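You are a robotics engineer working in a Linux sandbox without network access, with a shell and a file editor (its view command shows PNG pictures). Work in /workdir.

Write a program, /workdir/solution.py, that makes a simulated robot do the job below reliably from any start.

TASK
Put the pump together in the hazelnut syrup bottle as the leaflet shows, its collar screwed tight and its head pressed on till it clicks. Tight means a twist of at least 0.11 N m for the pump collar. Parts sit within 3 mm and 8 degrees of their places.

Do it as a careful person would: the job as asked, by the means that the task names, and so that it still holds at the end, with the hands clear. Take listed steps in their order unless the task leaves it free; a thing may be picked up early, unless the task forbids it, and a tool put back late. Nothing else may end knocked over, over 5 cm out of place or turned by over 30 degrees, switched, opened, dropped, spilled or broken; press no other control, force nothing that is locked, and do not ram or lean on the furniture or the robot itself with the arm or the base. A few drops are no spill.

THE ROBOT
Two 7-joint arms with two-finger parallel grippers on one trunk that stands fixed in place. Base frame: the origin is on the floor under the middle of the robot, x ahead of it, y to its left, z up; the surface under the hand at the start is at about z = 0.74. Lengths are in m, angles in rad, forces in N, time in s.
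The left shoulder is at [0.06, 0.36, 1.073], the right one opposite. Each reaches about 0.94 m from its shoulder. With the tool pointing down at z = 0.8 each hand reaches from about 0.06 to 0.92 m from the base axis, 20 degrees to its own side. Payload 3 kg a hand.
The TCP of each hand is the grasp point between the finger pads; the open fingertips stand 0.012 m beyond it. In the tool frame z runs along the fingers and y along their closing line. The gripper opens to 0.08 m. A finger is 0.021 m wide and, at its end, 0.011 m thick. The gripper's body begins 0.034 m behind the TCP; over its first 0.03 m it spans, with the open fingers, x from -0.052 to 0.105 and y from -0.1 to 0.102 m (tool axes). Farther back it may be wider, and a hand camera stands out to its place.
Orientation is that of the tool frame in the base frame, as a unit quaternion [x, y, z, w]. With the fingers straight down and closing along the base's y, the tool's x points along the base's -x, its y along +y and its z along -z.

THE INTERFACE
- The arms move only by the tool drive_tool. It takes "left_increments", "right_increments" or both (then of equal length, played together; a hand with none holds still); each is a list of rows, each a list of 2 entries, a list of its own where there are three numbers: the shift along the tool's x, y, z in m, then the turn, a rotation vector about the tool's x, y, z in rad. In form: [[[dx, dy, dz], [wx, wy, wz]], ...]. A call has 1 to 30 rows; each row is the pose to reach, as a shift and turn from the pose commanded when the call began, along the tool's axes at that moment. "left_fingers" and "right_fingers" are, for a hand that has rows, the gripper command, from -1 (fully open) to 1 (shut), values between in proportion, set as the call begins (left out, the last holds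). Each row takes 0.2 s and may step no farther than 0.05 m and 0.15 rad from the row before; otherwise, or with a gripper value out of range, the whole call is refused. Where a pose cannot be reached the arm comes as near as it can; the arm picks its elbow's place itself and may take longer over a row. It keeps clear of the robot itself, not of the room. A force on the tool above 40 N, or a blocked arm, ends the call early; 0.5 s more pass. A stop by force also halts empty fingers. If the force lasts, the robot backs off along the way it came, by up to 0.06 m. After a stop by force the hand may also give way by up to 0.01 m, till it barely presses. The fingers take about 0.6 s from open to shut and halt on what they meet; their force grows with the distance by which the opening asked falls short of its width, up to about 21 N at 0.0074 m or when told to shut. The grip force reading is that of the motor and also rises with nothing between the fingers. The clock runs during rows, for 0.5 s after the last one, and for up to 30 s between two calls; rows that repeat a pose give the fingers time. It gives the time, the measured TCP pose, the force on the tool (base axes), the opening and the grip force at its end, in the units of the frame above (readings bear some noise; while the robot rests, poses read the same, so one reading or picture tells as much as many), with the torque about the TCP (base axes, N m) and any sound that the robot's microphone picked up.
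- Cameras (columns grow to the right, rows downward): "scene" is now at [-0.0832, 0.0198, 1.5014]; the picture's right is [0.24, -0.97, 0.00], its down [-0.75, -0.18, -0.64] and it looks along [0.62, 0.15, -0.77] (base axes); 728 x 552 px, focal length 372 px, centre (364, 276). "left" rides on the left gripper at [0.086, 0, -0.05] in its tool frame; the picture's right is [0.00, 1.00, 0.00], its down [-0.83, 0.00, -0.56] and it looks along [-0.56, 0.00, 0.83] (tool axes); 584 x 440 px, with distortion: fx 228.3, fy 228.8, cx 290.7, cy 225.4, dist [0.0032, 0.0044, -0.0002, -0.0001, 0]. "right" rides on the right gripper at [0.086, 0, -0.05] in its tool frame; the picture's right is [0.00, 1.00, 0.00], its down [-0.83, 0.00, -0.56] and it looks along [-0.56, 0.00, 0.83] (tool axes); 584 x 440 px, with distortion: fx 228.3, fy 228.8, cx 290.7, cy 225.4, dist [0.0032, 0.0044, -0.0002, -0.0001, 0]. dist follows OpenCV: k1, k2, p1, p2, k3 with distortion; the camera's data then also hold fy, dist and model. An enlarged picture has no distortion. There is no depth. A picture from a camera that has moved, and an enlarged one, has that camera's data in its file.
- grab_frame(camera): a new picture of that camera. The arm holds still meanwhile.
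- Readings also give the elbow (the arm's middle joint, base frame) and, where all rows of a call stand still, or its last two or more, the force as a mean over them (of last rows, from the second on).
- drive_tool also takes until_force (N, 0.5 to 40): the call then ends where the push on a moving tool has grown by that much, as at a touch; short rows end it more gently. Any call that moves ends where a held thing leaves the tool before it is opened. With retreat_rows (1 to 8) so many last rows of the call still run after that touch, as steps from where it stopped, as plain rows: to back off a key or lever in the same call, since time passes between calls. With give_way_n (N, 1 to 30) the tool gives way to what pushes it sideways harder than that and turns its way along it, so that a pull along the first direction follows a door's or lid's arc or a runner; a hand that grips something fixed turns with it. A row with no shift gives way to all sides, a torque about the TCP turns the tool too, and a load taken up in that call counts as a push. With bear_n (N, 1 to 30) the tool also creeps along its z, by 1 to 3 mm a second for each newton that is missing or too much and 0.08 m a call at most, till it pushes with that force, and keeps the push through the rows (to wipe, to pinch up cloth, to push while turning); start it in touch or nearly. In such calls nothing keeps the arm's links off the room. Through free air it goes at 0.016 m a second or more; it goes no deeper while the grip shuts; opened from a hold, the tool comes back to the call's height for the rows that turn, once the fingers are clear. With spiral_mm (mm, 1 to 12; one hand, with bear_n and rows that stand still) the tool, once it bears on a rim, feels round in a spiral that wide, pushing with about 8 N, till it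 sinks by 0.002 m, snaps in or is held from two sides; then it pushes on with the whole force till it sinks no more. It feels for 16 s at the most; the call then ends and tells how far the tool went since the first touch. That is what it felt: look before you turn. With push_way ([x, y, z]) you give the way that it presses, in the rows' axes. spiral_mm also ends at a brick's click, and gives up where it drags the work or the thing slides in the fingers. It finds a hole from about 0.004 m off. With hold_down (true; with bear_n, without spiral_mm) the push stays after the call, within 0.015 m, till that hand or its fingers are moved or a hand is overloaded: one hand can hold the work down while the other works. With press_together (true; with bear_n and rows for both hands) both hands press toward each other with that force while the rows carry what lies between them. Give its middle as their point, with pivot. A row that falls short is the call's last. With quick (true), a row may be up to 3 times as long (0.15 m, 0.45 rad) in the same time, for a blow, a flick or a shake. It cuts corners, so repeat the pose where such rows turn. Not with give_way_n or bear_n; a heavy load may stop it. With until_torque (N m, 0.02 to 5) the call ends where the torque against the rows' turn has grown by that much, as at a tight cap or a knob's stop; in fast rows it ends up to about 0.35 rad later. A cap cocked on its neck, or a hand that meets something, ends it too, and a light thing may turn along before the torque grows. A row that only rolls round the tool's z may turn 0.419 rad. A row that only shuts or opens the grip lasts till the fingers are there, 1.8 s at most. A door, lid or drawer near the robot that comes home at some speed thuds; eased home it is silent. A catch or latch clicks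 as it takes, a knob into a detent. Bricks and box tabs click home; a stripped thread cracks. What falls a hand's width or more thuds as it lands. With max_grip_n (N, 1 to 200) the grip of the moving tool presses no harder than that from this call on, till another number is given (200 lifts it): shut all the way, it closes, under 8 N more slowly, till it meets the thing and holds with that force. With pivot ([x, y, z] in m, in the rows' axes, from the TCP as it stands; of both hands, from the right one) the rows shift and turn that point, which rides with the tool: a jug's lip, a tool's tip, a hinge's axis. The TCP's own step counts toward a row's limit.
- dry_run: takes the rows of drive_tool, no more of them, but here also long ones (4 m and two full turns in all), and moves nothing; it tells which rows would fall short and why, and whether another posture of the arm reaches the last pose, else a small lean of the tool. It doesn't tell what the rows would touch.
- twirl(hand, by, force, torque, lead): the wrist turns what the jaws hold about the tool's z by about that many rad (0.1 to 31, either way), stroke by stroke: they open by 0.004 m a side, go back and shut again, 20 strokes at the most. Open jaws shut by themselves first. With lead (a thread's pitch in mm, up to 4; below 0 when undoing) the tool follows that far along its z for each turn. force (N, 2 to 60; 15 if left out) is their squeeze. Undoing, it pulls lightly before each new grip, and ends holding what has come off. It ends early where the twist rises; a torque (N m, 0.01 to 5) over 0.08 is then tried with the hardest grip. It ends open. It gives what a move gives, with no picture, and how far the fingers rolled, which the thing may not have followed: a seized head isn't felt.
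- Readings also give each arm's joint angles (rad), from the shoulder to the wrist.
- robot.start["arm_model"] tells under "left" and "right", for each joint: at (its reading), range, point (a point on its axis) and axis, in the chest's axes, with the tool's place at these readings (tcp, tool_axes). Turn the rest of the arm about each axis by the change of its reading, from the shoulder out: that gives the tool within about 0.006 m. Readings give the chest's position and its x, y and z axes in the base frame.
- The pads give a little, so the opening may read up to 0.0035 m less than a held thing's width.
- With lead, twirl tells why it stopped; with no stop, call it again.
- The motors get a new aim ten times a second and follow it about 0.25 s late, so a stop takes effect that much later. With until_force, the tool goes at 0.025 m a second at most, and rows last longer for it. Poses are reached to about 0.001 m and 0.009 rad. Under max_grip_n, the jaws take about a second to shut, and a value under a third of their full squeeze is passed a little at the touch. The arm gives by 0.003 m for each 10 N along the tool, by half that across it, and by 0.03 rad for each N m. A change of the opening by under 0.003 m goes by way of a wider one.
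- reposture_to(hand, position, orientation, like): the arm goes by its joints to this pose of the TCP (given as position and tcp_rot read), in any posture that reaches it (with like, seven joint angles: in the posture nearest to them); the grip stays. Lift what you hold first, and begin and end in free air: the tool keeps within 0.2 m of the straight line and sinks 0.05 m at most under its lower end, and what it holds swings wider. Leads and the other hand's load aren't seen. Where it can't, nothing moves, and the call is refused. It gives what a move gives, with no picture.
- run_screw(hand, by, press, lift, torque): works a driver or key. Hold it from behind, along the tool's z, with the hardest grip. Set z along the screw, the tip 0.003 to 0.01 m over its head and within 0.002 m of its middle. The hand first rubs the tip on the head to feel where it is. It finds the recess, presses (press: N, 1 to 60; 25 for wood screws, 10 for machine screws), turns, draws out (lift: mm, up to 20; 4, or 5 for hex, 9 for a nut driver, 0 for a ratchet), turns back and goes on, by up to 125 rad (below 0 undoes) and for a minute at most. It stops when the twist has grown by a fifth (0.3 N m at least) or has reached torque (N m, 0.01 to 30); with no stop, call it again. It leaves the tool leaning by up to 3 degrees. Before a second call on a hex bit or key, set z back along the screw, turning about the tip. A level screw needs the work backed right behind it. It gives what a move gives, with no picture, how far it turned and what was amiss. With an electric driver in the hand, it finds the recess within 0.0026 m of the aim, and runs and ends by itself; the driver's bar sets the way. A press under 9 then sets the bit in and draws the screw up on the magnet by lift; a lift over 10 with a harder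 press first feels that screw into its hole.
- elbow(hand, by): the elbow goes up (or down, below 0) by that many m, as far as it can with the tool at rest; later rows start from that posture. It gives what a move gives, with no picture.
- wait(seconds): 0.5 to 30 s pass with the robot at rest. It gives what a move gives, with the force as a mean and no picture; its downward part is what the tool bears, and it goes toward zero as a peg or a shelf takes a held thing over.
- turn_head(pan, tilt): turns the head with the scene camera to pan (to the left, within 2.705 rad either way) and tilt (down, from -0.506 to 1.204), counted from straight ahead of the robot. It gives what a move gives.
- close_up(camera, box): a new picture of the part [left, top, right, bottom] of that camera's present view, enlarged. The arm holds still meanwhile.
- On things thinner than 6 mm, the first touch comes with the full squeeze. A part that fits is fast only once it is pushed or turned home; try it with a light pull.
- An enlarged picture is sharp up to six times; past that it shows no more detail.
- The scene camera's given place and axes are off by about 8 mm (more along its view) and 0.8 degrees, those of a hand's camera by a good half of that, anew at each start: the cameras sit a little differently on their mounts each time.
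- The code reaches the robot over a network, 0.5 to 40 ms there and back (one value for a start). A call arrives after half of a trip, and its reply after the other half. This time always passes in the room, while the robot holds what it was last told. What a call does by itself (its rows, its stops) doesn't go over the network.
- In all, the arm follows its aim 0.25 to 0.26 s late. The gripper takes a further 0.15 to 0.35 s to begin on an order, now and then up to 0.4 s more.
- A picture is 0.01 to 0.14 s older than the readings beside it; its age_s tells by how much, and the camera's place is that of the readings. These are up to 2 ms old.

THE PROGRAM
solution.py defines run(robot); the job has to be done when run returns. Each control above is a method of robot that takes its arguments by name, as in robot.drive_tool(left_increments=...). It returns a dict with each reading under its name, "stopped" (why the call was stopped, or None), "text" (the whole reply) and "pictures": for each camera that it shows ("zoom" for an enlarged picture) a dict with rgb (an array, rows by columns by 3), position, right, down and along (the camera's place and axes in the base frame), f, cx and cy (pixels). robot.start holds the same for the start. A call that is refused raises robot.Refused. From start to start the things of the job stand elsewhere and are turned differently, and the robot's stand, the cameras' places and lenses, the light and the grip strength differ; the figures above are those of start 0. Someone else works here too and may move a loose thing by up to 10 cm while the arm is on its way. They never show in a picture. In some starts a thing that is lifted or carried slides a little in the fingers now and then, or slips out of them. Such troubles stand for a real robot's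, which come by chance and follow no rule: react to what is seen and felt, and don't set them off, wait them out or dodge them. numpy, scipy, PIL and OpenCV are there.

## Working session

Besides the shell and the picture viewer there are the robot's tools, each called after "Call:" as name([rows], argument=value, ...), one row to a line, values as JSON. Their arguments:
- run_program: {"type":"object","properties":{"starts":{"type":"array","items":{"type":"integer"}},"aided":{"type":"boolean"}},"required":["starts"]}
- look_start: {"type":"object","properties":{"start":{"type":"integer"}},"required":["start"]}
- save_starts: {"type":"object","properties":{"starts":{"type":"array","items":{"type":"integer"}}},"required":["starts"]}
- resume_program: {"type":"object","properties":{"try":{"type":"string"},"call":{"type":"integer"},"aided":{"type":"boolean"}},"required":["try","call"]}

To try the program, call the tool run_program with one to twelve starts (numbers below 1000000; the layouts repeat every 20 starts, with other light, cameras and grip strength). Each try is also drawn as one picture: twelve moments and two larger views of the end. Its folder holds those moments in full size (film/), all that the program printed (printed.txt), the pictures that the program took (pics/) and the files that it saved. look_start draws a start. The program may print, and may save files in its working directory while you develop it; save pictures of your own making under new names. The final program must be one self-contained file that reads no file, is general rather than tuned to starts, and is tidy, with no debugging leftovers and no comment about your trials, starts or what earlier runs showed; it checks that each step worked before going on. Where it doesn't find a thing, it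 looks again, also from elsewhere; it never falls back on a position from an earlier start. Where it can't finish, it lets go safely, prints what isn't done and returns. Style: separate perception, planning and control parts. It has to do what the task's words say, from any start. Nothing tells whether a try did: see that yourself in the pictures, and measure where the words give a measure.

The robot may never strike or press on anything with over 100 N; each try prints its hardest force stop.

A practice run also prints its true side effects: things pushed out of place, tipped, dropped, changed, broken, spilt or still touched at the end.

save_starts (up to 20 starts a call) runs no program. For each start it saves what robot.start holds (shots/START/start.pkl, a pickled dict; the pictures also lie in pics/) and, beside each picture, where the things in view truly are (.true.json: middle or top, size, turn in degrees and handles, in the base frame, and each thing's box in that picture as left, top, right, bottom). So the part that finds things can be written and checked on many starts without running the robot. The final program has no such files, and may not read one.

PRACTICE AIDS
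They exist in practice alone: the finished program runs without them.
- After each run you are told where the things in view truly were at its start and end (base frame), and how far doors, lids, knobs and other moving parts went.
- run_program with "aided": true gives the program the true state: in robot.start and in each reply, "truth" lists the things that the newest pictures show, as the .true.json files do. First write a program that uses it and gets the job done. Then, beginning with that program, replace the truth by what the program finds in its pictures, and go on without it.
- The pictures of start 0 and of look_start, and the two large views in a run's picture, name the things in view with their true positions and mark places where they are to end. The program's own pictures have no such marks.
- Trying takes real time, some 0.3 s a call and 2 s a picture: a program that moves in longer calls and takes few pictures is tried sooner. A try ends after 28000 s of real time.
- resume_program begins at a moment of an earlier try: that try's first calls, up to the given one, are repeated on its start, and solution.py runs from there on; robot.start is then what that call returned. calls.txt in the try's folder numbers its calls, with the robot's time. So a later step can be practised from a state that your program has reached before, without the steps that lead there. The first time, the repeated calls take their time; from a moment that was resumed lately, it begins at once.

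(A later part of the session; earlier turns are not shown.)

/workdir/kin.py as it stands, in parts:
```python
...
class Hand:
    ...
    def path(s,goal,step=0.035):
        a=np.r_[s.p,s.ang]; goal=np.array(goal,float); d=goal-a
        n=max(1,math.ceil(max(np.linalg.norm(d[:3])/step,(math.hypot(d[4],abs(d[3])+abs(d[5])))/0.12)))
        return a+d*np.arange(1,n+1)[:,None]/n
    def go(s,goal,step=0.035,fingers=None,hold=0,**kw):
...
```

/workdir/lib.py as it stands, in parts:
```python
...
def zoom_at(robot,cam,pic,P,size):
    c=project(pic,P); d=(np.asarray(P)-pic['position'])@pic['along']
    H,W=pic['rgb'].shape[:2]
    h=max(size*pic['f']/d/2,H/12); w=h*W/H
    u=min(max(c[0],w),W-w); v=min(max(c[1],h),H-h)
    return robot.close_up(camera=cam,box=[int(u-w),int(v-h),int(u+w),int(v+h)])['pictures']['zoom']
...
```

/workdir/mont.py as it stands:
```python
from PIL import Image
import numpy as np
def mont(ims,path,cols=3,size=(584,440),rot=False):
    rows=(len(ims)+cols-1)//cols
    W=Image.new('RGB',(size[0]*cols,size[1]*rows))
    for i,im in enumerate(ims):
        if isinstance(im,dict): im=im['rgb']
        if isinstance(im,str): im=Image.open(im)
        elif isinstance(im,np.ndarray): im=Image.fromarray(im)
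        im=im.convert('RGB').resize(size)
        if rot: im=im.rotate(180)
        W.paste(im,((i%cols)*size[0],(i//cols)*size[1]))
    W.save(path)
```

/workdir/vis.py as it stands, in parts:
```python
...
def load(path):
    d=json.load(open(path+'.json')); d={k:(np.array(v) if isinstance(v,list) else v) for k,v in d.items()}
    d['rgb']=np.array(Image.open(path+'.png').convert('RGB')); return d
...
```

Call:
run_program(starts=[9], aided=true)

```text
start 9: the program ran to its end; ended at 41 s after 27 calls; force stops 0; side effects: none; picture: runs/014_start9/film.png
truly, at the start (base frame, m): hazelnut syrup bottle middle [0.524, -0.117, 0.812], turned 17.0 degrees; pump barrel middle [0.591, 0.128, 0.825], turned -83.0 degrees; pump spring middle [0.657, 0.033, 0.747], turned -83.0 degrees; pump plunger middle [0.672, 0.19, 0.767], turned -136.0 degrees; pump collar middle [0.539, 0.256, 0.756], turned 123.0 degrees; pump head middle [0.645, -0.123, 0.753], turned 161.0 degrees; drying stand middle [0.6, 0.051, 0.773], turned -83.0 degrees; pump leaflet middle [0.836, 0.069, 0.873], turned -96.0 degrees; worn burr middle [0.46, 0.51, 0.752], turned -70.0 degrees
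truly, at the end (base frame, m): hazelnut syrup bottle middle [0.524, -0.117, 0.812], turned 17.0 degrees; pump barrel middle [0.591, 0.128, 0.825], turned -83.0 degrees; pump spring middle [0.657, 0.033, 0.747], turned -83.0 degrees; pump plunger middle [0.672, 0.19, 0.767], turned -136.0 degrees; pump collar middle [0.539, 0.256, 0.756], turned 123.0 degrees; pump head middle [0.645, -0.123, 0.753], turned 161.0 degrees; drying stand middle [0.6, 0.051, 0.773], turned -83.0 degrees
0.    ] err [-0.0004  0.0004  0.0007] q [ 0.604 -0.096  0.136  1.972  0.016  1.265 -0.843] pred [ 0.6  -0.1   0.14  1.98  0.01  1.26 -0.84] 0.0 [] [-0.8  0.3  2.4]
STOP stopped in row 3 (right hand): the force on the tool changed by as much as was asked (hand on the other arm); the commanded pose now lies on the row's line, as far along as the tool got
right [0.45   0.     1.14   1.5708 0.     0.    ] err [-0.0003  0.0006  0.0095] q [ 0.604 -0.098  0.138  1.979  0.016  1.255 -0.834] pred [ 0.6  -0.09  0.14  2.    0.01  1.24 -0.84] 0.0 ["stopped in row 3 (right hand): the force on the tool changed by as much as was asked (hand on the other arm); the commanded pose now lies on the row's line, as far along as the tool got"] [-0.1 -0.7  0.3]
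STOP stopped in row 2 (right hand): the force on the tool changed by as much as was asked (hand on the other arm); the commanded pose now lies on the row's line, as far along as the tool got
right [0.45   0.     1.134  1.5708 0.     0.    ] err [-0.0001 -0.0006  0.0146] q [ 0.602 -0.099  0.138  1.983  0.012  1.253 -0.834] pred [ 0.6  -0.09  0.14  2.01  0.01  1.22 -0.84] 0.0 ["stopped in row 2 (right hand): the force on the tool changed by as much as was asked (hand on the other arm); the commanded pose now lies on the row's line, as far along as the tool got"] [-0.6 -0.6  0.3]
STOP stopped in row 2 (right hand): the force on the tool changed by as much as was asked (hand on the other arm); the commanded pose now lies on the row's line, as far along as the tool got
right [0.45   0.     1.13   1.5708 0.     0.    ] err [-0.0005 -0.0007  0.0185] q [ 0.602 -0.098  0.138  1.979  0.012  1.26  -0.836] pred [ 0.6  -0.09  0.14  2.02  0.01  1.21 -0.84] 0.0 ["stopped in row 2 (right hand): the force on the tool changed by as much as was asked (hand on the other arm); the commanded pose now lies on the row's line, as far along as the tool got"] [ 0.2 -0.4  0.5]
STOP stopped in row 2 (right hand): the force on the tool changed by as much as was asked (hand on the other arm); the commanded pose now lies on the row's line, as far along as the tool got
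right [0.45   0.     1.126  1.5708 0.     0.    ] err [ 0.0005 -0.      0.0219] q [ 0.6   -0.094  0.138  1.979  0.012  1.258 -0.836] pred [ 0.6  -0.09  0.14  2.03  0.01  1.2  -0.83] 0.0 ["stopped in row 2 (right hand): the force on the tool changed by as much as was asked (hand on the other arm); the commanded pose now lies on the row's line, as far along as the tool got"] [ 0.4 -0.4  0. ]
```

```bash
cd /workdir; cut -c1-700 runs/014_start9/printed.txt | head -24; python -c "
from mont import mont; import glob
z=sorted(glob.glob('runs/014_start9/pics/*.png'))[3:]; print(z); mont(z,'pics/a.png',cols=2,size=(728,552))"
```

```text
left [0.45 0.3  1.1  0.   0.   0.  ] err [ 0.0002 -0.0004 -0.0002] q [ 0.061 -0.496  0.082  2.492  0.045  1.143  0.115] pred [ 0.06 -0.5   0.08  2.49  0.04  1.15  0.12] 0.0 [] [ 0.9  0.8 -0.2]
right [ 0.45 -0.3   1.1   0.    0.    0.  ] err [ 0.0003 -0.0004 -0.0008] q [ 0.161 -0.496 -0.009  2.494 -0.003  1.141  0.154] pred [ 0.16 -0.5  -0.01  2.49 -0.    1.15  0.16] 0.0 [] [-0.1  0.1 -0.4]
left [ 0.45    0.1     1.1     1.5708 -1.5708  0.    ] err [0.0008 0.001  0.0008] q [ 0.079 -0.195  0.073  2.611  1.7    1.482  0.723] pred [ 0.08 -0.2   0.08  2.61  1.7   1.48  0.72] 0.0 [] [0.4 0.2 0.3]
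right [ 0.45   -0.1     1.1    -1.5708 -1.5708  0.    ] err [ 0.0004 -0.0002  0.0008] q [ 0.18  -0.195 -0.021  2.609  1.688  1.461  0.719] pred [ 0.18 -0.2  -0.02  2.61  1.69  1.46  0.72] 0.0 [] [-1.1  0.1  0.8]
left [ 0.45    0.      1.1     1.5708 -1.5708  0.    ] err [-0.0003  0.0005 -0.0005] q [ 0.209 -0.112  0.215  2.515  1.909  1.309  0.689] pred [ 0.21 -0.11  0.22  2.51  1.91  1.31  0.7 ] 0.0 [] [-0.2  0.2 -0.4]
right [ 0.45   -0.07    1.1    -1.5708 -1.5708  0.    ] err [0.0003 0.0003 0.0004] q [ 0.222 -0.178  0.024  2.594  1.768  1.412  0.709] pred [ 0.22 -0.18  0.02  2.59  1.76  1.41  0.71] 0.0 [] [-0.8 -0.4 -0.3]
right [ 0.45   -0.05    1.1    -1.5708 -1.5708  0.    ] err [ 0.0001 -0.0004 -0.0011] q [ 0.246 -0.159  0.052  2.573  1.798  1.379  0.716] pred [ 0.25 -0.16  0.05  2.57  1.8   1.38  0.71] 0.0 [] [ 0.5 -0.1  0.8]
right [ 0.45   -0.04    1.1    -1.5708 -1.5708  0.    ] err [-0.0006  0.0002  0.0003] q [ 0.26  -0.155  0.066  2.564  1.819  1.361  0.707] pred [ 0.26 -0.15  0.07  2.56  1.82  1.36  0.71] 0.0 [] [-0.2  0.  -0.9]
right [ 0.45   -0.034   1.1    -1.5708 -1.5708  0.    ] err [-0.0002 -0.0002  0.0006] q [ 0.267 -0.145  0.073  2.557  1.838  1.361  0.702] pred [ 0.27 -0.15  0.07  2.56  1.84  1.35  0.7 ] 0.0 [] [-0.1 -0.5 -0.8]
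right [ 0.45   -0.03    1.1    -1.5708 -1.5708  0.    ] err [ 0.0007 -0.0002 -0.0006] q [ 0.271 -0.141  0.08   2.548  1.84   1.346  0.703] pred [ 0.27 -0.14  0.08  2.55  1.84  1.35  0.7 ] 0.0 [] [-0.6 -0.2  1. ]
right [ 0.45   -0.028   1.1    -1.5708 -1.5708  0.    ] err [-0.0005  0.0006 -0.0006] q [ 0.276 -0.141  0.084  2.552  1.857  1.342  0.703] pred [ 0.27 -0.14  0.08  2.55  1.85  1.34  0.7 ] 0.0 [] [-0.2  0.5  0.4]
right [ 0.45   -0.026   1.1    -1.5708 -1.5708  0.    ] err [ 0.0004 -0.0002  0.0009] q [ 0.276 -0.138  0.086  2.543  1.845  1.339  0.705] pred [ 0.28 -0.14  0.09  2.55  1.85  1.34  0.7 ] 0.0 [] [-0.3 -0.9  0.2]
{'stopped': None, 'text': 'every row is in reach', 'every row is in reach': '', 'truth': [{'name': 'hazelnut syrup bottle', 'centre': [0.524, -0.117, 0.812], 'size': [0.059, 0.059, 0.145], 'yaw': 17.0, 'tilt': 0, 'foot_top_z': [0.74, 0.885]}, {'name': 'pump barrel', 'centre': [0.591, 0.128, 0.825], 'size': [0.026, 0.026, 0.146], 'yaw': -83.0, 'tilt': 0, 'foot_top_z': [0.752, 0.898]}, {'name': 'pump spring', 'centre': [0.657, 0.033, 0.747], 'size': [0.014, 0.015, 0.036], 'yaw': -83.0, 'tilt': 90, 'foot_top_z': [0.738, 0.757]}, {'name': 'pump plunger', 'centre': [0.672, 0.19, 0.767], 'size': [0.016, 0.016, 0.054], 'yaw': -136.0, 'tilt': 0, 'foot_top_z': [0.74, 0.794]}, {'name': 'pump collar', 
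right [ 0.45   -0.1     1.1    -1.5708 -1.5708  0.    ] err [-0.0006  0.0001 -0.0005] q [ 0.182 -0.194 -0.023  2.613  1.691  1.466  0.712] pred [ 0.18 -0.2  -0.02  2.61  1.69  1.46  0.72] 0.0 [] [ 0.3 -0.7  0.7]
right [ 0.45 -0.3   1.1   0.    0.    0.  ] err [0.0008 0.0006 0.0011] q [ 0.155 -0.489  0.     2.482 -0.002  1.155  0.154] pred [ 0.16 -0.5  -0.    2.49 -0.    1.15  0.15] 0.0 [] [-0.4  0.1 -0.6]
right [ 0.45   -0.1     1.2     1.5708  0.      0.    ] err [ 0.     -0.0005  0.0002] q [ 0.55  -0.295  0.035  2.058  0.005  1.377 -0.99 ] pred [ 0.56 -0.29  0.03  2.06  0.01  1.38 -0.99] 0.0 [] [ 0.7 -0.3 -0.7]
right [0.45   0.     1.2    1.5708 0.     0.    ] err [-0.0006 -0.0002  0.0004] q [ 0.606 -0.105  0.131  1.857  0.021  1.388 -0.836] pred [ 0.61 -0.1   0.13  1.86  0.01  1.39 -0.84] 0.0 [] [0.2 0.6 0.1]
right [0.45   0.     1.17   1.5708 0.     0.    ] err [ 0.0005 -0.0005 -0.0002] q [ 0.604 -0.103  0.136  1.932  0.009  1.309 -0.833] pred [ 0.61 -0.1   0.13  1.93  0.01  1.31 -0.84] 0.0 [] [ 0.4 -0.3 -0.3]
right [0.45   0.     1.15   1.5708 0.     0.    ] err [-0.0004  0.0004  0.0007] q [ 0.604 -0.096  0.136  1.972  0.016  1.265 -0.843] pred [ 0.6  -0.1   0.14  1.98  0.01  1.26 -0.84] 0.0 [] [-0.8  0.3  2.4]
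STOP stopped in row 3 (right hand): the force on the tool changed by as much as was asked (hand on the other arm); the commanded pose now lies on the row's line, as far along as the tool got
right [0.45   0.     1.14   1.5708 0.     0.    ] err [-0.0003  0.0006  0.0095] q [ 0.604 -0.098  0.138  1.979  0.016  1.255 -0.834] pred [ 0.6  -0.09  0.14  2.    0.01  1.24 -0.84] 0.0 ["stopped in row 3 (right hand): the force on the tool changed by as much as was asked (hand on the other arm); the commanded pose now lies on the row's line, as far along as the tool got"] [-0.1 -0.7  0.3]
STOP stopped in row 2 (right hand): the force on the tool changed by as much as was asked (hand on the other arm); the commanded pose now lies on the row's line, as far along as the tool got
right [0.45   0.     1.134  1.5708 0.     0.    ] err [-0.0001 -0.0006  0.0146] q [ 0.602 -0.099  0.138  1.983  0.012  1.253 -0.834] pred [ 0.6  -0.09  0.14  2.01  0.01  1.22 -0.84] 0.0 ["stopped in row 2 (right hand): the force on the tool changed by as much as was asked (hand on the other arm); the commanded pose now lies on the row's line, as far along as the tool got"] [-0.6 -0.6  0.3]
STOP stopped in row 2 (right hand): the force on the tool changed by as much as was asked (hand on the other arm); the commanded pose now lies on the row's line, as far along as the tool got
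['runs/014_start9/pics/017_zoom.png', 'runs/014_start9/pics/018_scene.png', 'runs/014_start9/pics/019_right.png', 'runs/014_start9/pics/033_scene.png']
```

View /workdir/pics/a.png

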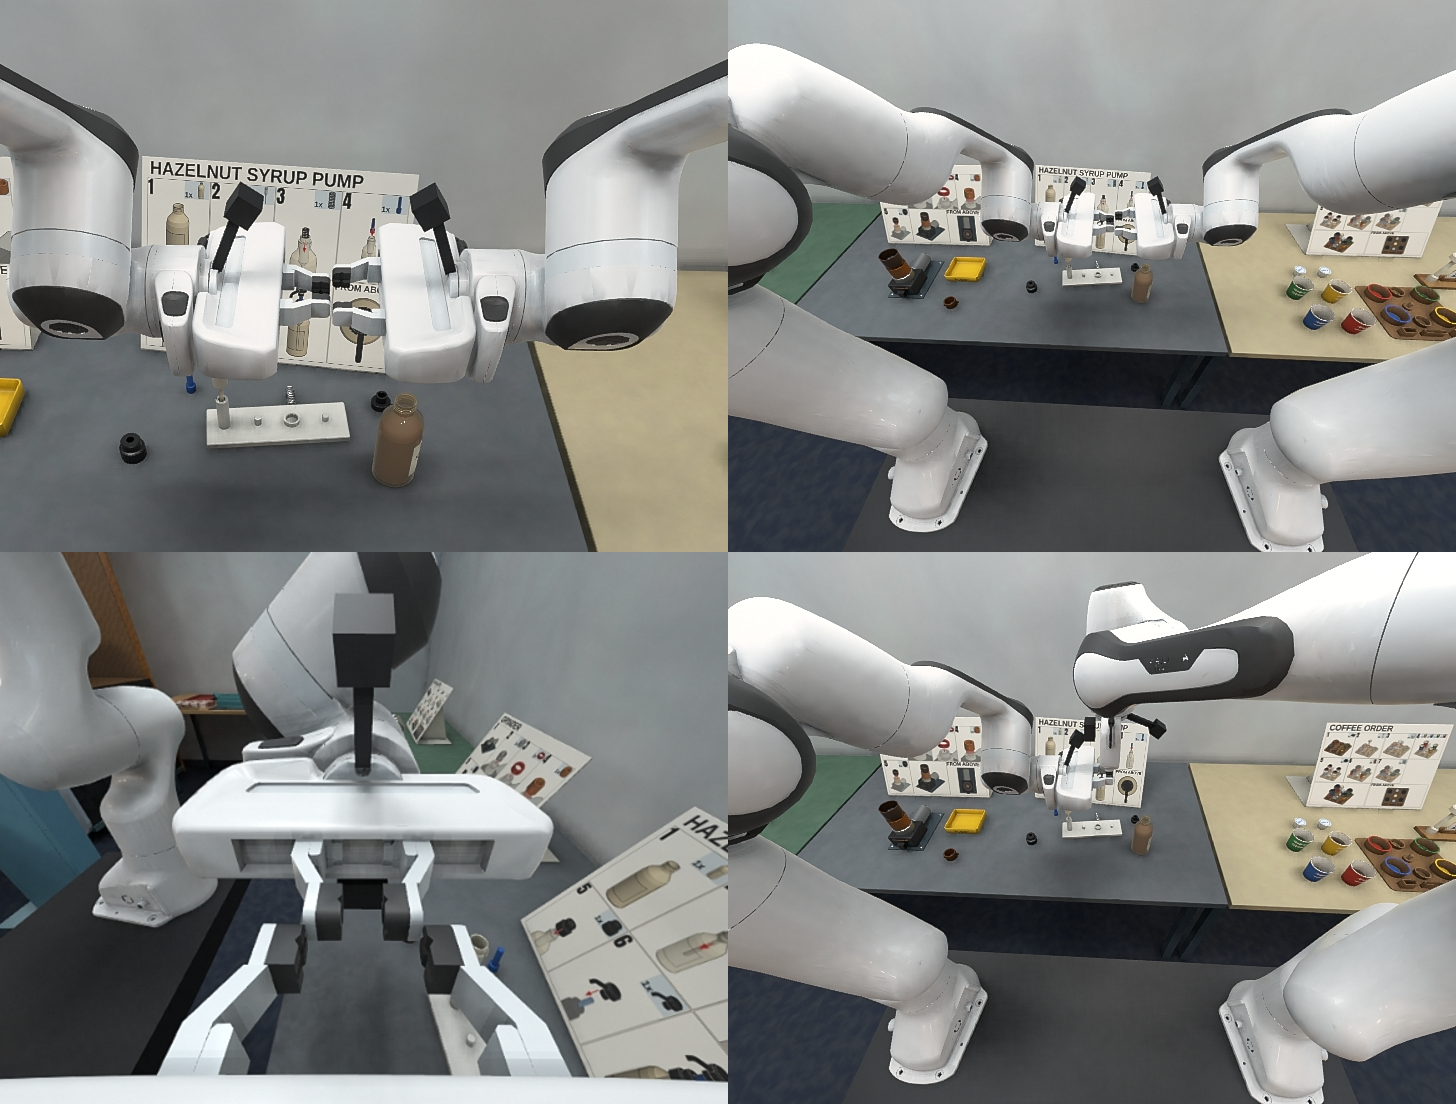

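```bash
cd /workdir; cat > solution.py <<'E'
import sys,os,pickle
sys.path.insert(0,'/workdir')
from kin import *
from lib import zoom_at
def run(robot):
    st={'r':robot.start}; out={'start':robot.start,'calib':{},'wide':{},'tiles':{},'zoom':{}}
    L=Hand(robot,'left',st); R=Hand(robot,'right',st); T={}
    for H,y in((L,0.17),(R,-0.17)):
        H.go([H.p[0],H.p[1],max(H.p[2],1.09)]); H.go([0.35,y,1.09,0,0,0])
    for H in (L,R):
        c=[]
        for f,boxes in ((0,([100,265,332,440],[252,265,484,440])),(-1,([60,265,292,440],[292,265,524,440]))):
            H.go(H.p,fingers=f,hold=5)
            for b in boxes: c.append(robot.close_up(camera=H.side,box=b))
        out['calib'][H.side]=c
    for H in (L,R):
        r=robot.grab_frame(camera=H.side); out['wide'][H.side]=r; pic=r['pictures'][H.side]
        for t in r['truth']: T[t['name']]=t
        s=1 if H is L else -1
        out['tiles'][H.side]=[robot.close_up(camera=H.side,box=[u,v,u+232,v+175]) for u in ((30,240) if H is L else (112,322)) for v in (20,165)]
    for H in (L,R):
        pic=out['wide'][H.side]['pictures'][H.side]
        out['zoom'][H.side]={n:zoom_at(robot,H.side,pic,t['centre'],0.2 if ('bottle' in n or 'barrel' in n) else 0.05) for n,t in T.items() if n.startswith(('pump','hazel')) and 'leaf' not in n}
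    out['truth']=T
    pickle.dump(out,open('out.pkl','wb'))
E
```

```text
(no output)
```

Call:
run_program(starts=[21,29], aided=true)

```text
start 21: the program ran to its end; ended at 17 s after 38 calls; force stops 0; side effects: none; picture: runs/015_start21/film.png
truly, at the start (base frame, m): hazelnut syrup bottle middle [0.318, -0.104, 0.812], turned 59.0 degrees; pump barrel middle [0.361, 0.18, 0.825], turned -88.0 degrees; pump spring middle [0.539, 0.111, 0.758], turned 110.0 degrees; pump plunger middle [0.285, 0.172, 0.747], turned 92.0 degrees; pump collar middle [0.487, -0.14, 0.756], turned 113.0 degrees; pump head middle [0.274, -0.042, 0.753], turned 122.0 degrees; pump leaflet middle [0.805, -0.04, 0.873], turned -90.0 degrees; green espresso cup middle [0.455, -0.585, 0.771], turned -110.0 degrees; blue espresso cup middle [0.34, -0.59, 0.771], turned -85.0 degrees; drying stand middle [0.364, 0.102, 0.773], turned -88.0 degrees
truly, at the end (base frame, m): hazelnut syrup bottle middle [0.318, -0.104, 0.812], turned 59.0 degrees; pump barrel middle [0.361, 0.18, 0.825], turned -88.0 degrees; pump spring middle [0.539, 0.111, 0.758], turned 110.0 degrees; pump plunger middle [0.285, 0.172, 0.747], turned 92.0 degrees; pump collar middle [0.487, -0.14, 0.756], turned 113.0 degrees; pump head middle [0.274, -0.042, 0.753], turned 122.0 degrees; drying stand middle [0.364, 0.102, 0.773], turned -88.0 degrees

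start 29: the program ran to its end; ended at 16 s after 38 calls; force stops 0; side effects: none; picture: runs/015_start29/film.png
truly, at the start (base frame, m): hazelnut syrup bottle middle [0.524, -0.117, 0.812], turned 17.0 degrees; pump barrel middle [0.591, 0.128, 0.825], turned -83.0 degrees; pump spring middle [0.657, 0.033, 0.747], turned -83.0 degrees; pump plunger middle [0.672, 0.19, 0.767], turned -136.0 degrees; pump collar middle [0.539, 0.255, 0.756], turned 123.0 degrees; pump head middle [0.645, -0.124, 0.753], turned 161.0 degrees; drying stand middle [0.6, 0.051, 0.773], turned -83.0 degrees; pump leaflet middle [0.836, 0.069, 0.873], turned -96.0 degrees; scrap tray middle [0.61, 0.51, 0.754], turned -90.0 degrees; worn burr middle [0.46, 0.51, 0.752], turned -70.0 degrees
truly, at the end (base frame, m): hazelnut syrup bottle middle [0.524, -0.117, 0.812], turned 17.0 degrees; pump barrel middle [0.591, 0.128, 0.825], turned -83.0 degrees; pump spring middle [0.657, 0.033, 0.747], turned -83.0 degrees; pump plunger middle [0.672, 0.19, 0.767], turned -136.0 degrees; pump collar middle [0.539, 0.255, 0.756], turned 123.0 degrees; pump head middle [0.645, -0.124, 0.753], turned 161.0 degrees; drying stand middle [0.6, 0.051, 0.773], turned -83.0 degrees
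```

```bash
cd /workdir; python -c "
from mont import mont; import glob,pickle
o=pickle.load(open(glob.glob('runs/*_start21/out.pkl')[0],'rb'))
mont([o['wide'][s]['pictures'][s] for s in ('left','right')]+[r['pictures']['zoom'] for s in ('left','right') for r in o['tiles'][s]],'pics/a.png',cols=3,rot=True)"
```

```text
(no output)
```

View /workdir/pics/a.png

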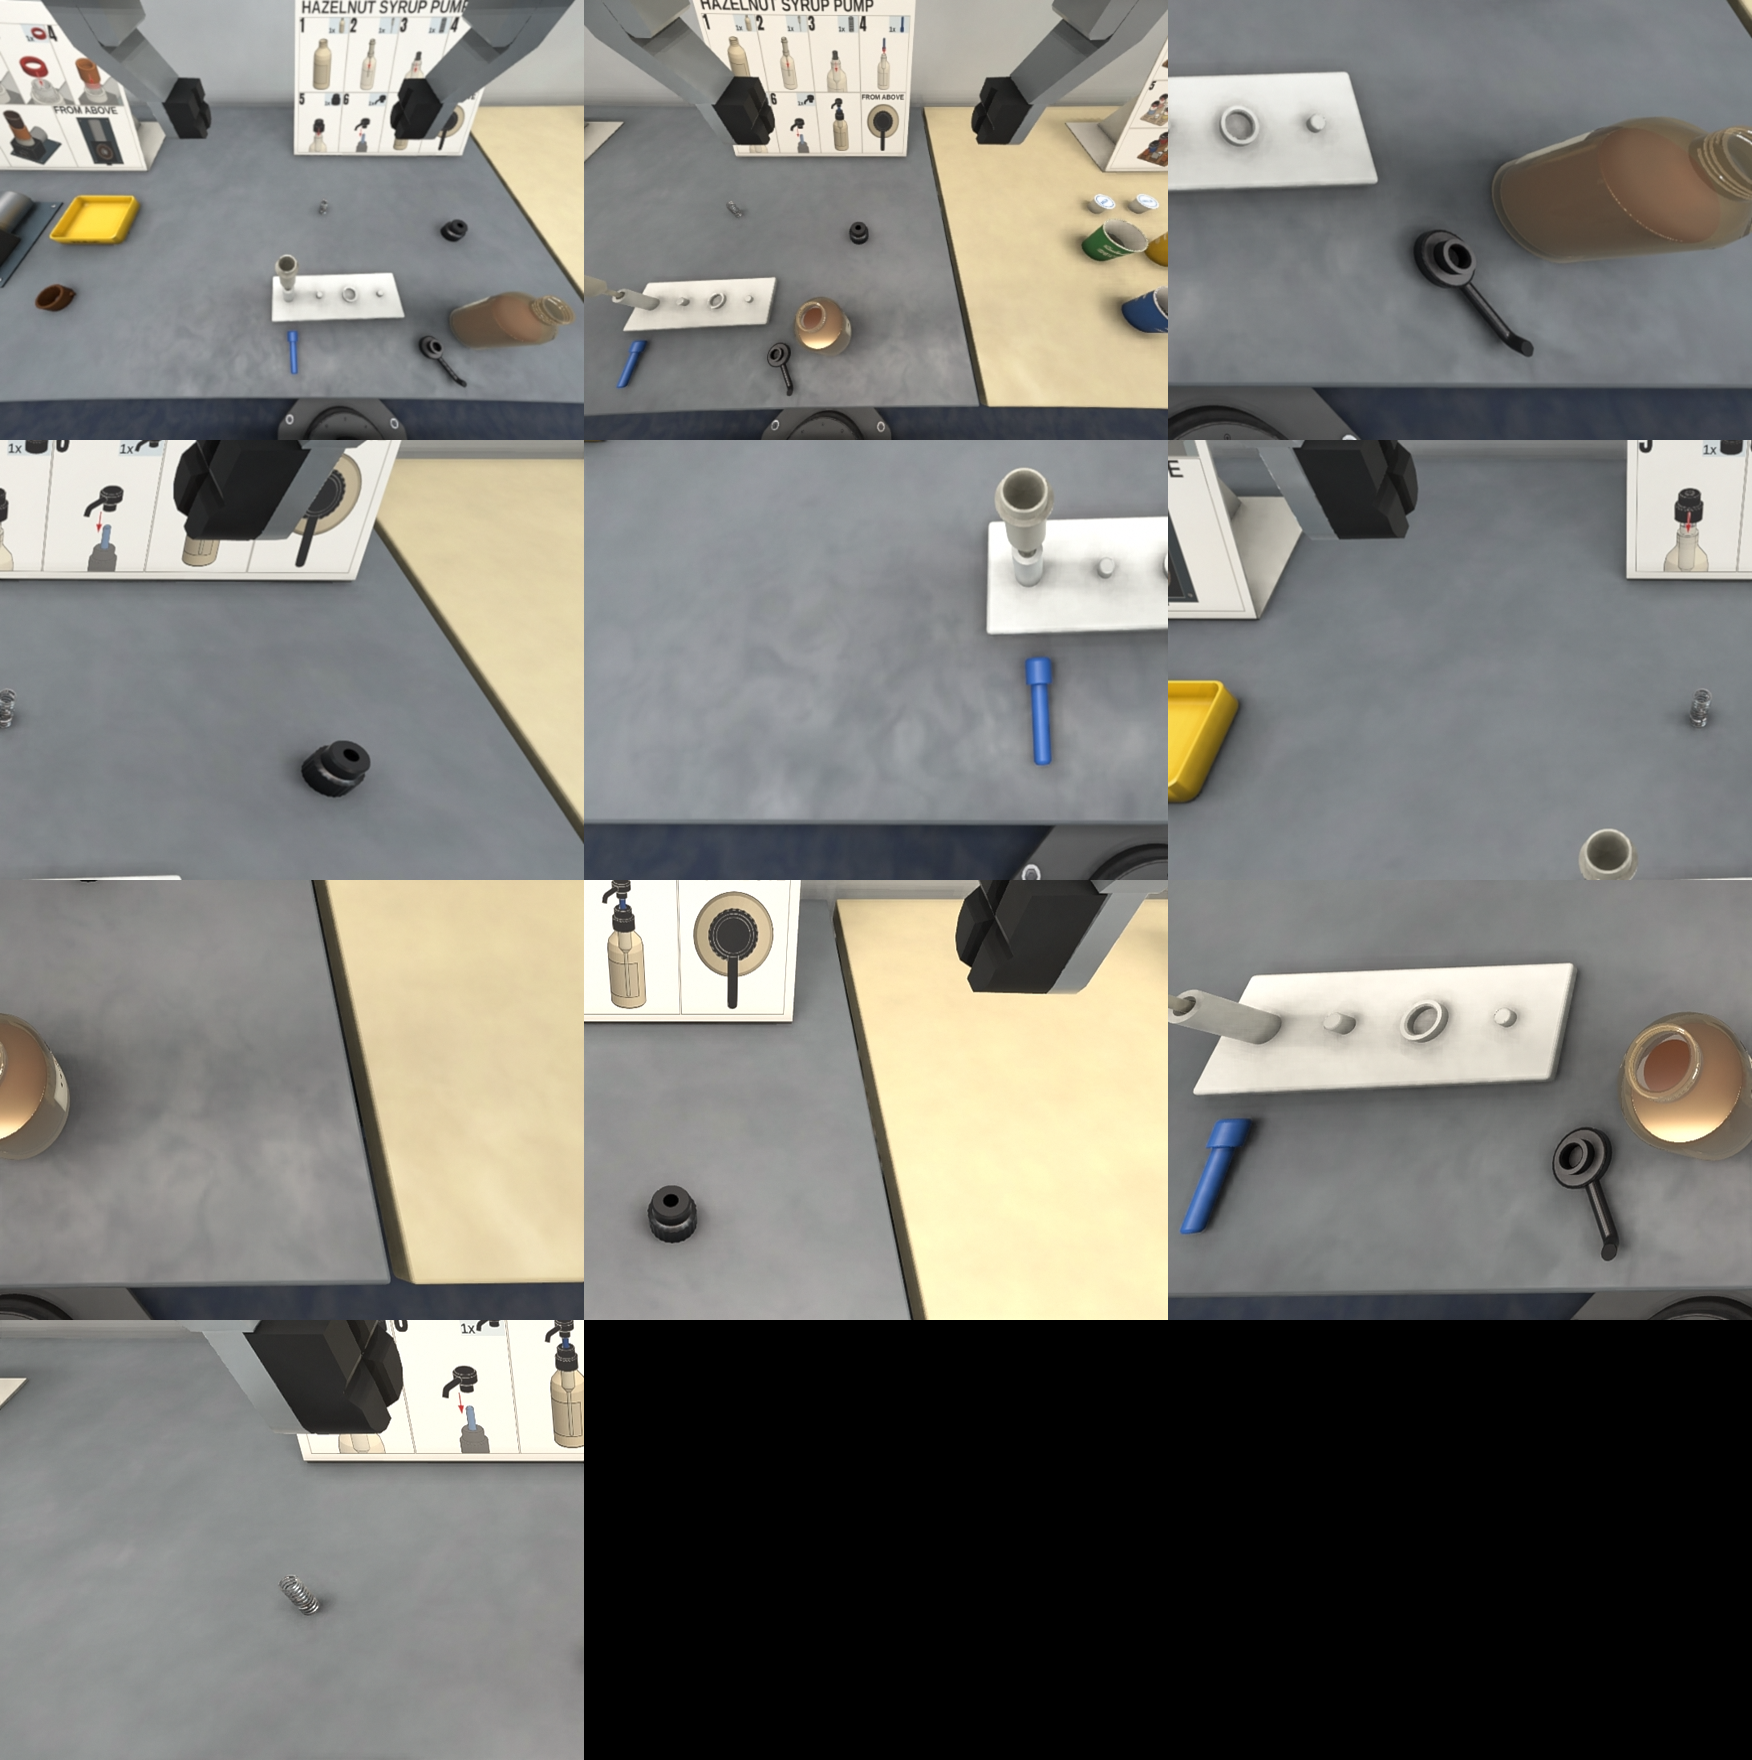

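Call:
run_program(starts=[20,22,23,24,25,26,27,28,30], aided=true)

```text
start 20: the program ran to its end; ended at 15 s after 38 calls; force stops 0; side effects: none; picture: runs/016_start20/film.png
truly, at the start (base frame, m): hazelnut syrup bottle middle [0.44, -0.026, 0.812], turned -110.0 degrees; pump barrel middle [0.571, 0.306, 0.825], turned -70.0 degrees; pump spring middle [0.616, -0.034, 0.758], turned 75.0 degrees; pump plunger middle [0.512, 0.003, 0.767], turned -142.0 degrees; pump collar middle [0.439, 0.089, 0.756], turned 132.0 degrees; pump head middle [0.711, 0.25, 0.753], turned 1.0 degrees; drying stand middle [0.597, 0.233, 0.773], turned -70.0 degrees; blue espresso cup middle [0.49, -0.54, 0.771], turned -85.0 degrees; green espresso cup middle [0.605, -0.535, 0.771], turned -110.0 degrees; pump leaflet middle [0.864, 0.014, 0.873], turned -92.0 degrees
truly, at the end (base frame, m): hazelnut syrup bottle middle [0.44, -0.026, 0.812], turned -110.0 degrees; pump barrel middle [0.571, 0.306, 0.825], turned -70.0 degrees; pump spring middle [0.616, -0.034, 0.758], turned 75.0 degrees; pump plunger middle [0.512, 0.003, 0.767], turned -142.0 degrees; pump collar middle [0.439, 0.089, 0.756], turned 132.0 degrees; pump head middle [0.711, 0.25, 0.753], turned 1.0 degrees; drying stand middle [0.597, 0.233, 0.773], turned -70.0 degrees

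start 22: the program ran to its end; ended at 16 s after 38 calls; force stops 0; side effects: none; picture: runs/016_start22/film.png
truly, at the start (base frame, m): hazelnut syrup bottle middle [0.58, -0.184, 0.812], turned -25.0 degrees; pump barrel middle [0.646, 0.207, 0.825], turned -91.0 degrees; pump spring middle [0.531, 0.186, 0.758], turned -109.0 degrees; pump plunger middle [0.69, 0.269, 0.767], turned -15.0 degrees; pump collar middle [0.567, -0.099, 0.756], turned -93.0 degrees; pump head middle [0.572, 0.255, 0.753], turned 60.0 degrees; drying stand middle [0.644, 0.129, 0.773], turned -91.0 degrees; pump leaflet middle [0.854, 0.027, 0.873], turned -85.0 degrees; green espresso cup middle [0.605, -0.585, 0.771], turned -110.0 degrees; blue espresso cup middle [0.49, -0.59, 0.771], turned -85.0 degrees; milk portion middle [0.7, -0.635, 0.753], turned -60.0 degrees; yellow espresso cup middle [0.595, -0.695, 0.771], turned -65.0 degrees; red espresso cup middle [0.48, -0.7, 0.771], turned -78.0 degrees
truly, at the end (base frame, m): hazelnut syrup bottle middle [0.58, -0.184, 0.812], turned -25.0 degrees; pump barrel middle [0.646, 0.207, 0.825], turned -91.0 degrees; pump spring middle [0.531, 0.186, 0.758], turned -109.0 degrees; pump plunger middle [0.69, 0.269, 0.767], turned -15.0 degrees; pump collar middle [0.567, -0.099, 0.756], turned -93.0 degrees; pump head middle [0.572, 0.255, 0.753], turned 60.0 degrees

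start 23: the program ran to its end; ended at 14 s after 38 calls; force stops 0; side effects: none; picture: runs/016_start23/film.png
truly, at the start (base frame, m): hazelnut syrup bottle middle [0.504, -0.141, 0.812], turned 47.0 degrees; pump barrel middle [0.449, 0.127, 0.825], turned -101.0 degrees; pump spring middle [0.339, -0.033, 0.758], turned 17.0 degrees; pump plunger middle [0.333, -0.139, 0.767], turned 126.0 degrees; pump collar middle [0.531, 0.092, 0.756], turned -128.0 degrees; pump head middle [0.558, -0.013, 0.753], turned 125.0 degrees; pump leaflet middle [0.726, -0.165, 0.873], turned -88.0 degrees; drying stand middle [0.435, 0.051, 0.773], turned -101.0 degrees; scrap tray middle [0.51, 0.46, 0.754], turned -90.0 degrees
truly, at the end (base frame, m): hazelnut syrup bottle middle [0.504, -0.141, 0.812], turned 47.0 degrees; pump barrel middle [0.449, 0.127, 0.825], turned -101.0 degrees; pump spring middle [0.339, -0.033, 0.758], turned 17.0 degrees; pump plunger middle [0.333, -0.139, 0.767], turned 126.0 degrees; pump collar middle [0.531, 0.092, 0.756], turned -128.0 degrees; pump head middle [0.558, -0.013, 0.753], turned 125.0 degrees; drying stand middle [0.435, 0.051, 0.773], turned -101.0 degrees; worn burr middle [0.36, 0.46, 0.752], turned -70.0 degrees

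start 24: the program ran to its end; ended at 15 s after 38 calls; force stops 0; side effects: none; picture: runs/016_start24/film.png
truly, at the start (base frame, m): hazelnut syrup bottle middle [0.455, -0.155, 0.812], turned 175.0 degrees; pump barrel middle [0.53, 0.108, 0.825], turned -90.0 degrees; pump spring middle [0.483, 0.008, 0.758], turned -4.0 degrees; pump plunger middle [0.325, 0.026, 0.767], turned 144.0 degrees; pump collar middle [0.334, -0.096, 0.756], turned 15.0 degrees; pump head middle [0.621, 0.049, 0.753], turned 111.0 degrees; drying stand middle [0.53, 0.03, 0.773], turned -90.0 degrees; pump leaflet middle [0.818, -0.071, 0.873], turned -91.0 degrees; blue espresso cup middle [0.39, -0.69, 0.771], turned -85.0 degrees; green espresso cup middle [0.505, -0.685, 0.771], turned -110.0 degrees
truly, at the end (base frame, m): hazelnut syrup bottle middle [0.455, -0.155, 0.812], turned 175.0 degrees; pump barrel middle [0.53, 0.108, 0.825], turned -90.0 degrees; pump spring middle [0.483, 0.008, 0.758], turned -4.0 degrees; pump plunger middle [0.325, 0.026, 0.767], turned 144.0 degrees; pump collar middle [0.334, -0.096, 0.756], turned 15.0 degrees; pump head middle [0.621, 0.049, 0.753], turned 111.0 degrees; drying stand middle [0.53, 0.03, 0.773], turned -90.0 degrees; worn burr middle [0.41, 0.46, 0.752], turned -70.0 degrees

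start 25: the program ran to its end; ended at 17 s after 38 calls; force stops 0; side effects: none; picture: runs/016_start25/film.png
truly, at the start (base frame, m): hazelnut syrup bottle middle [0.487, 0.125, 0.812], turned -175.0 degrees; pump barrel middle [0.594, 0.218, 0.825], turned -91.0 degrees; pump spring middle [0.66, 0.042, 0.758], turned -27.0 degrees; pump plunger middle [0.443, -0.031, 0.767], turned 4.0 degrees; pump collar middle [0.463, 0.209, 0.756], turned 60.0 degrees; pump head middle [0.653, 0.157, 0.753], turned -25.0 degrees; worn burr middle [0.46, 0.56, 0.752], turned -70.0 degrees; pump leaflet middle [0.873, -0.031, 0.873], turned -82.0 degrees; scrap tray middle [0.61, 0.56, 0.754], turned -90.0 degrees; bean funnel middle [0.53, 0.73, 0.873], turned -90.0 degrees; drying stand middle [0.593, 0.14, 0.773], turned -91.0 degrees
truly, at the end (base frame, m): hazelnut syrup bottle middle [0.487, 0.125, 0.812], turned -175.0 degrees; pump barrel middle [0.594, 0.218, 0.825], turned -91.0 degrees; pump spring middle [0.66, 0.042, 0.758], turned -27.0 degrees; pump plunger middle [0.443, -0.031, 0.767], turned 4.0 degrees; pump collar middle [0.463, 0.209, 0.756], turned 60.0 degrees; pump head middle [0.653, 0.157, 0.753], turned -25.0 degrees; drying stand middle [0.593, 0.14, 0.773], turned -91.0 degrees

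start 26: the program ran to its end; ended at 18 s after 38 calls; force stops 0; side effects: none; picture: runs/016_start26/film.png
truly, at the start (base frame, m): hazelnut syrup bottle middle [0.391, -0.079, 0.812], turned 172.0 degrees; pump barrel middle [0.585, 0.035, 0.825], turned -101.0 degrees; pump spring middle [0.311, 0.162, 0.758], turned 168.0 degrees; pump plunger middle [0.476, -0.15, 0.767], turned -31.0 degrees; pump collar middle [0.452, 0.203, 0.756], turned -46.0 degrees; pump head middle [0.299, 0.079, 0.753], turned 178.0 degrees; pump leaflet middle [0.782, -0.027, 0.873], turned -92.0 degrees; drying stand middle [0.57, -0.042, 0.773], turned -101.0 degrees; scrap tray middle [0.51, 0.51, 0.754], turned -90.0 degrees
truly, at the end (base frame, m): hazelnut syrup bottle middle [0.391, -0.079, 0.812], turned 172.0 degrees; pump barrel middle [0.585, 0.035, 0.825], turned -101.0 degrees; pump spring middle [0.311, 0.162, 0.758], turned 168.0 degrees; pump plunger middle [0.476, -0.15, 0.767], turned -31.0 degrees; pump collar middle [0.452, 0.203, 0.756], turned -46.0 degrees; pump head middle [0.299, 0.079, 0.753], turned 178.0 degrees; drying stand middle [0.57, -0.042, 0.773], turned -101.0 degrees

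start 27: the program ran to its end; ended at 15 s after 38 calls; force stops 0; side effects: none; picture: runs/016_start27/film.png
truly, at the start (base frame, m): hazelnut syrup bottle middle [0.5, -0.182, 0.812], turned 170.0 degrees; pump barrel middle [0.544, 0.064, 0.825], turned -57.0 degrees; pump spring middle [0.4, 0.038, 0.758], turned 72.0 degrees; pump plunger middle [0.459, 0.099, 0.767], turned 1.0 degrees; pump collar middle [0.45, 0.007, 0.756], turned 24.0 degrees; pump head middle [0.635, -0.021, 0.765], turned -139.0 degrees; drying stand middle [0.587, -0.001, 0.773], turned -57.0 degrees
truly, at the end (base frame, m): hazelnut syrup bottle middle [0.5, -0.182, 0.812], turned 170.0 degrees; pump barrel middle [0.544, 0.064, 0.825], turned -57.0 degrees; pump spring middle [0.4, 0.038, 0.758], turned 72.0 degrees; pump plunger middle [0.459, 0.099, 0.767], turned 1.0 degrees; pump collar middle [0.45, 0.007, 0.756], turned 24.0 degrees; pump head middle [0.635, -0.021, 0.765], turned -139.0 degrees; drying stand middle [0.587, -0.001, 0.773], turned -57.0 degrees

start 28: the program ran to its end; ended at 16 s after 38 calls; force stops 0; side effects: none; picture: runs/016_start28/film.png
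truly, at the start (base frame, m): hazelnut syrup bottle middle [0.531, -0.113, 0.812], turned -32.0 degrees; pump barrel middle [0.588, 0.153, 0.825], turned -98.0 degrees; pump spring middle [0.624, 0.231, 0.758], turned -178.0 degrees; pump plunger middle [0.41, 0.067, 0.767], turned 11.0 degrees; pump collar middle [0.398, 0.248, 0.756], turned -177.0 degrees; pump head middle [0.422, 0.142, 0.753], turned -40.0 degrees; pump leaflet middle [0.826, -0.077, 0.873], turned -86.0 degrees; drying stand middle [0.577, 0.075, 0.773], turned -98.0 degrees; worn burr middle [0.46, 0.51, 0.752], turned -70.0 degrees; scrap tray middle [0.61, 0.51, 0.754], turned -90.0 degrees
truly, at the end (base frame, m): hazelnut syrup bottle middle [0.531, -0.113, 0.812], turned -32.0 degrees; pump barrel middle [0.588, 0.153, 0.825], turned -98.0 degrees; pump spring middle [0.624, 0.231, 0.758], turned -178.0 degrees; pump plunger middle [0.41, 0.067, 0.767], turned 11.0 degrees; pump collar middle [0.398, 0.248, 0.756], turned -177.0 degrees; pump head middle [0.422, 0.142, 0.753], turned -40.0 degrees; drying stand middle [0.577, 0.075, 0.773], turned -98.0 degrees

start 30: the program ran to its end; ended at 15 s after 38 calls; force stops 0; side effects: none; picture: runs/016_start30/film.png
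truly, at the start (base frame, m): hazelnut syrup bottle middle [0.304, -0.064, 0.812], turned 19.0 degrees; pump barrel middle [0.505, 0.162, 0.825], turned -68.0 degrees; pump spring middle [0.288, 0.03, 0.758], turned 81.0 degrees; pump plunger middle [0.271, 0.133, 0.767], turned 67.0 degrees; pump collar middle [0.45, -0.139, 0.756], turned 122.0 degrees; pump head middle [0.372, 0.046, 0.753], turned 123.0 degrees; pump leaflet middle [0.779, -0.052, 0.873], turned -94.0 degrees; drying stand middle [0.534, 0.089, 0.773], turned -68.0 degrees; green espresso cup middle [0.455, -0.585, 0.771], turned -110.0 degrees; milk portion middle [0.55, -0.635, 0.753], turned -60.0 degrees; blue espresso cup middle [0.34, -0.59, 0.771], turned -85.0 degrees
truly, at the end (base frame, m): hazelnut syrup bottle middle [0.304, -0.064, 0.812], turned 19.0 degrees; pump barrel middle [0.505, 0.162, 0.825], turned -68.0 degrees; pump spring middle [0.288, 0.03, 0.758], turned 81.0 degrees; pump plunger middle [0.271, 0.133, 0.767], turned 67.0 degrees; pump collar middle [0.45, -0.139, 0.756], turned 122.0 degrees; pump head middle [0.372, 0.046, 0.753], turned 123.0 degrees; drying stand middle [0.534, 0.089, 0.773], turned -68.0 degrees
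```

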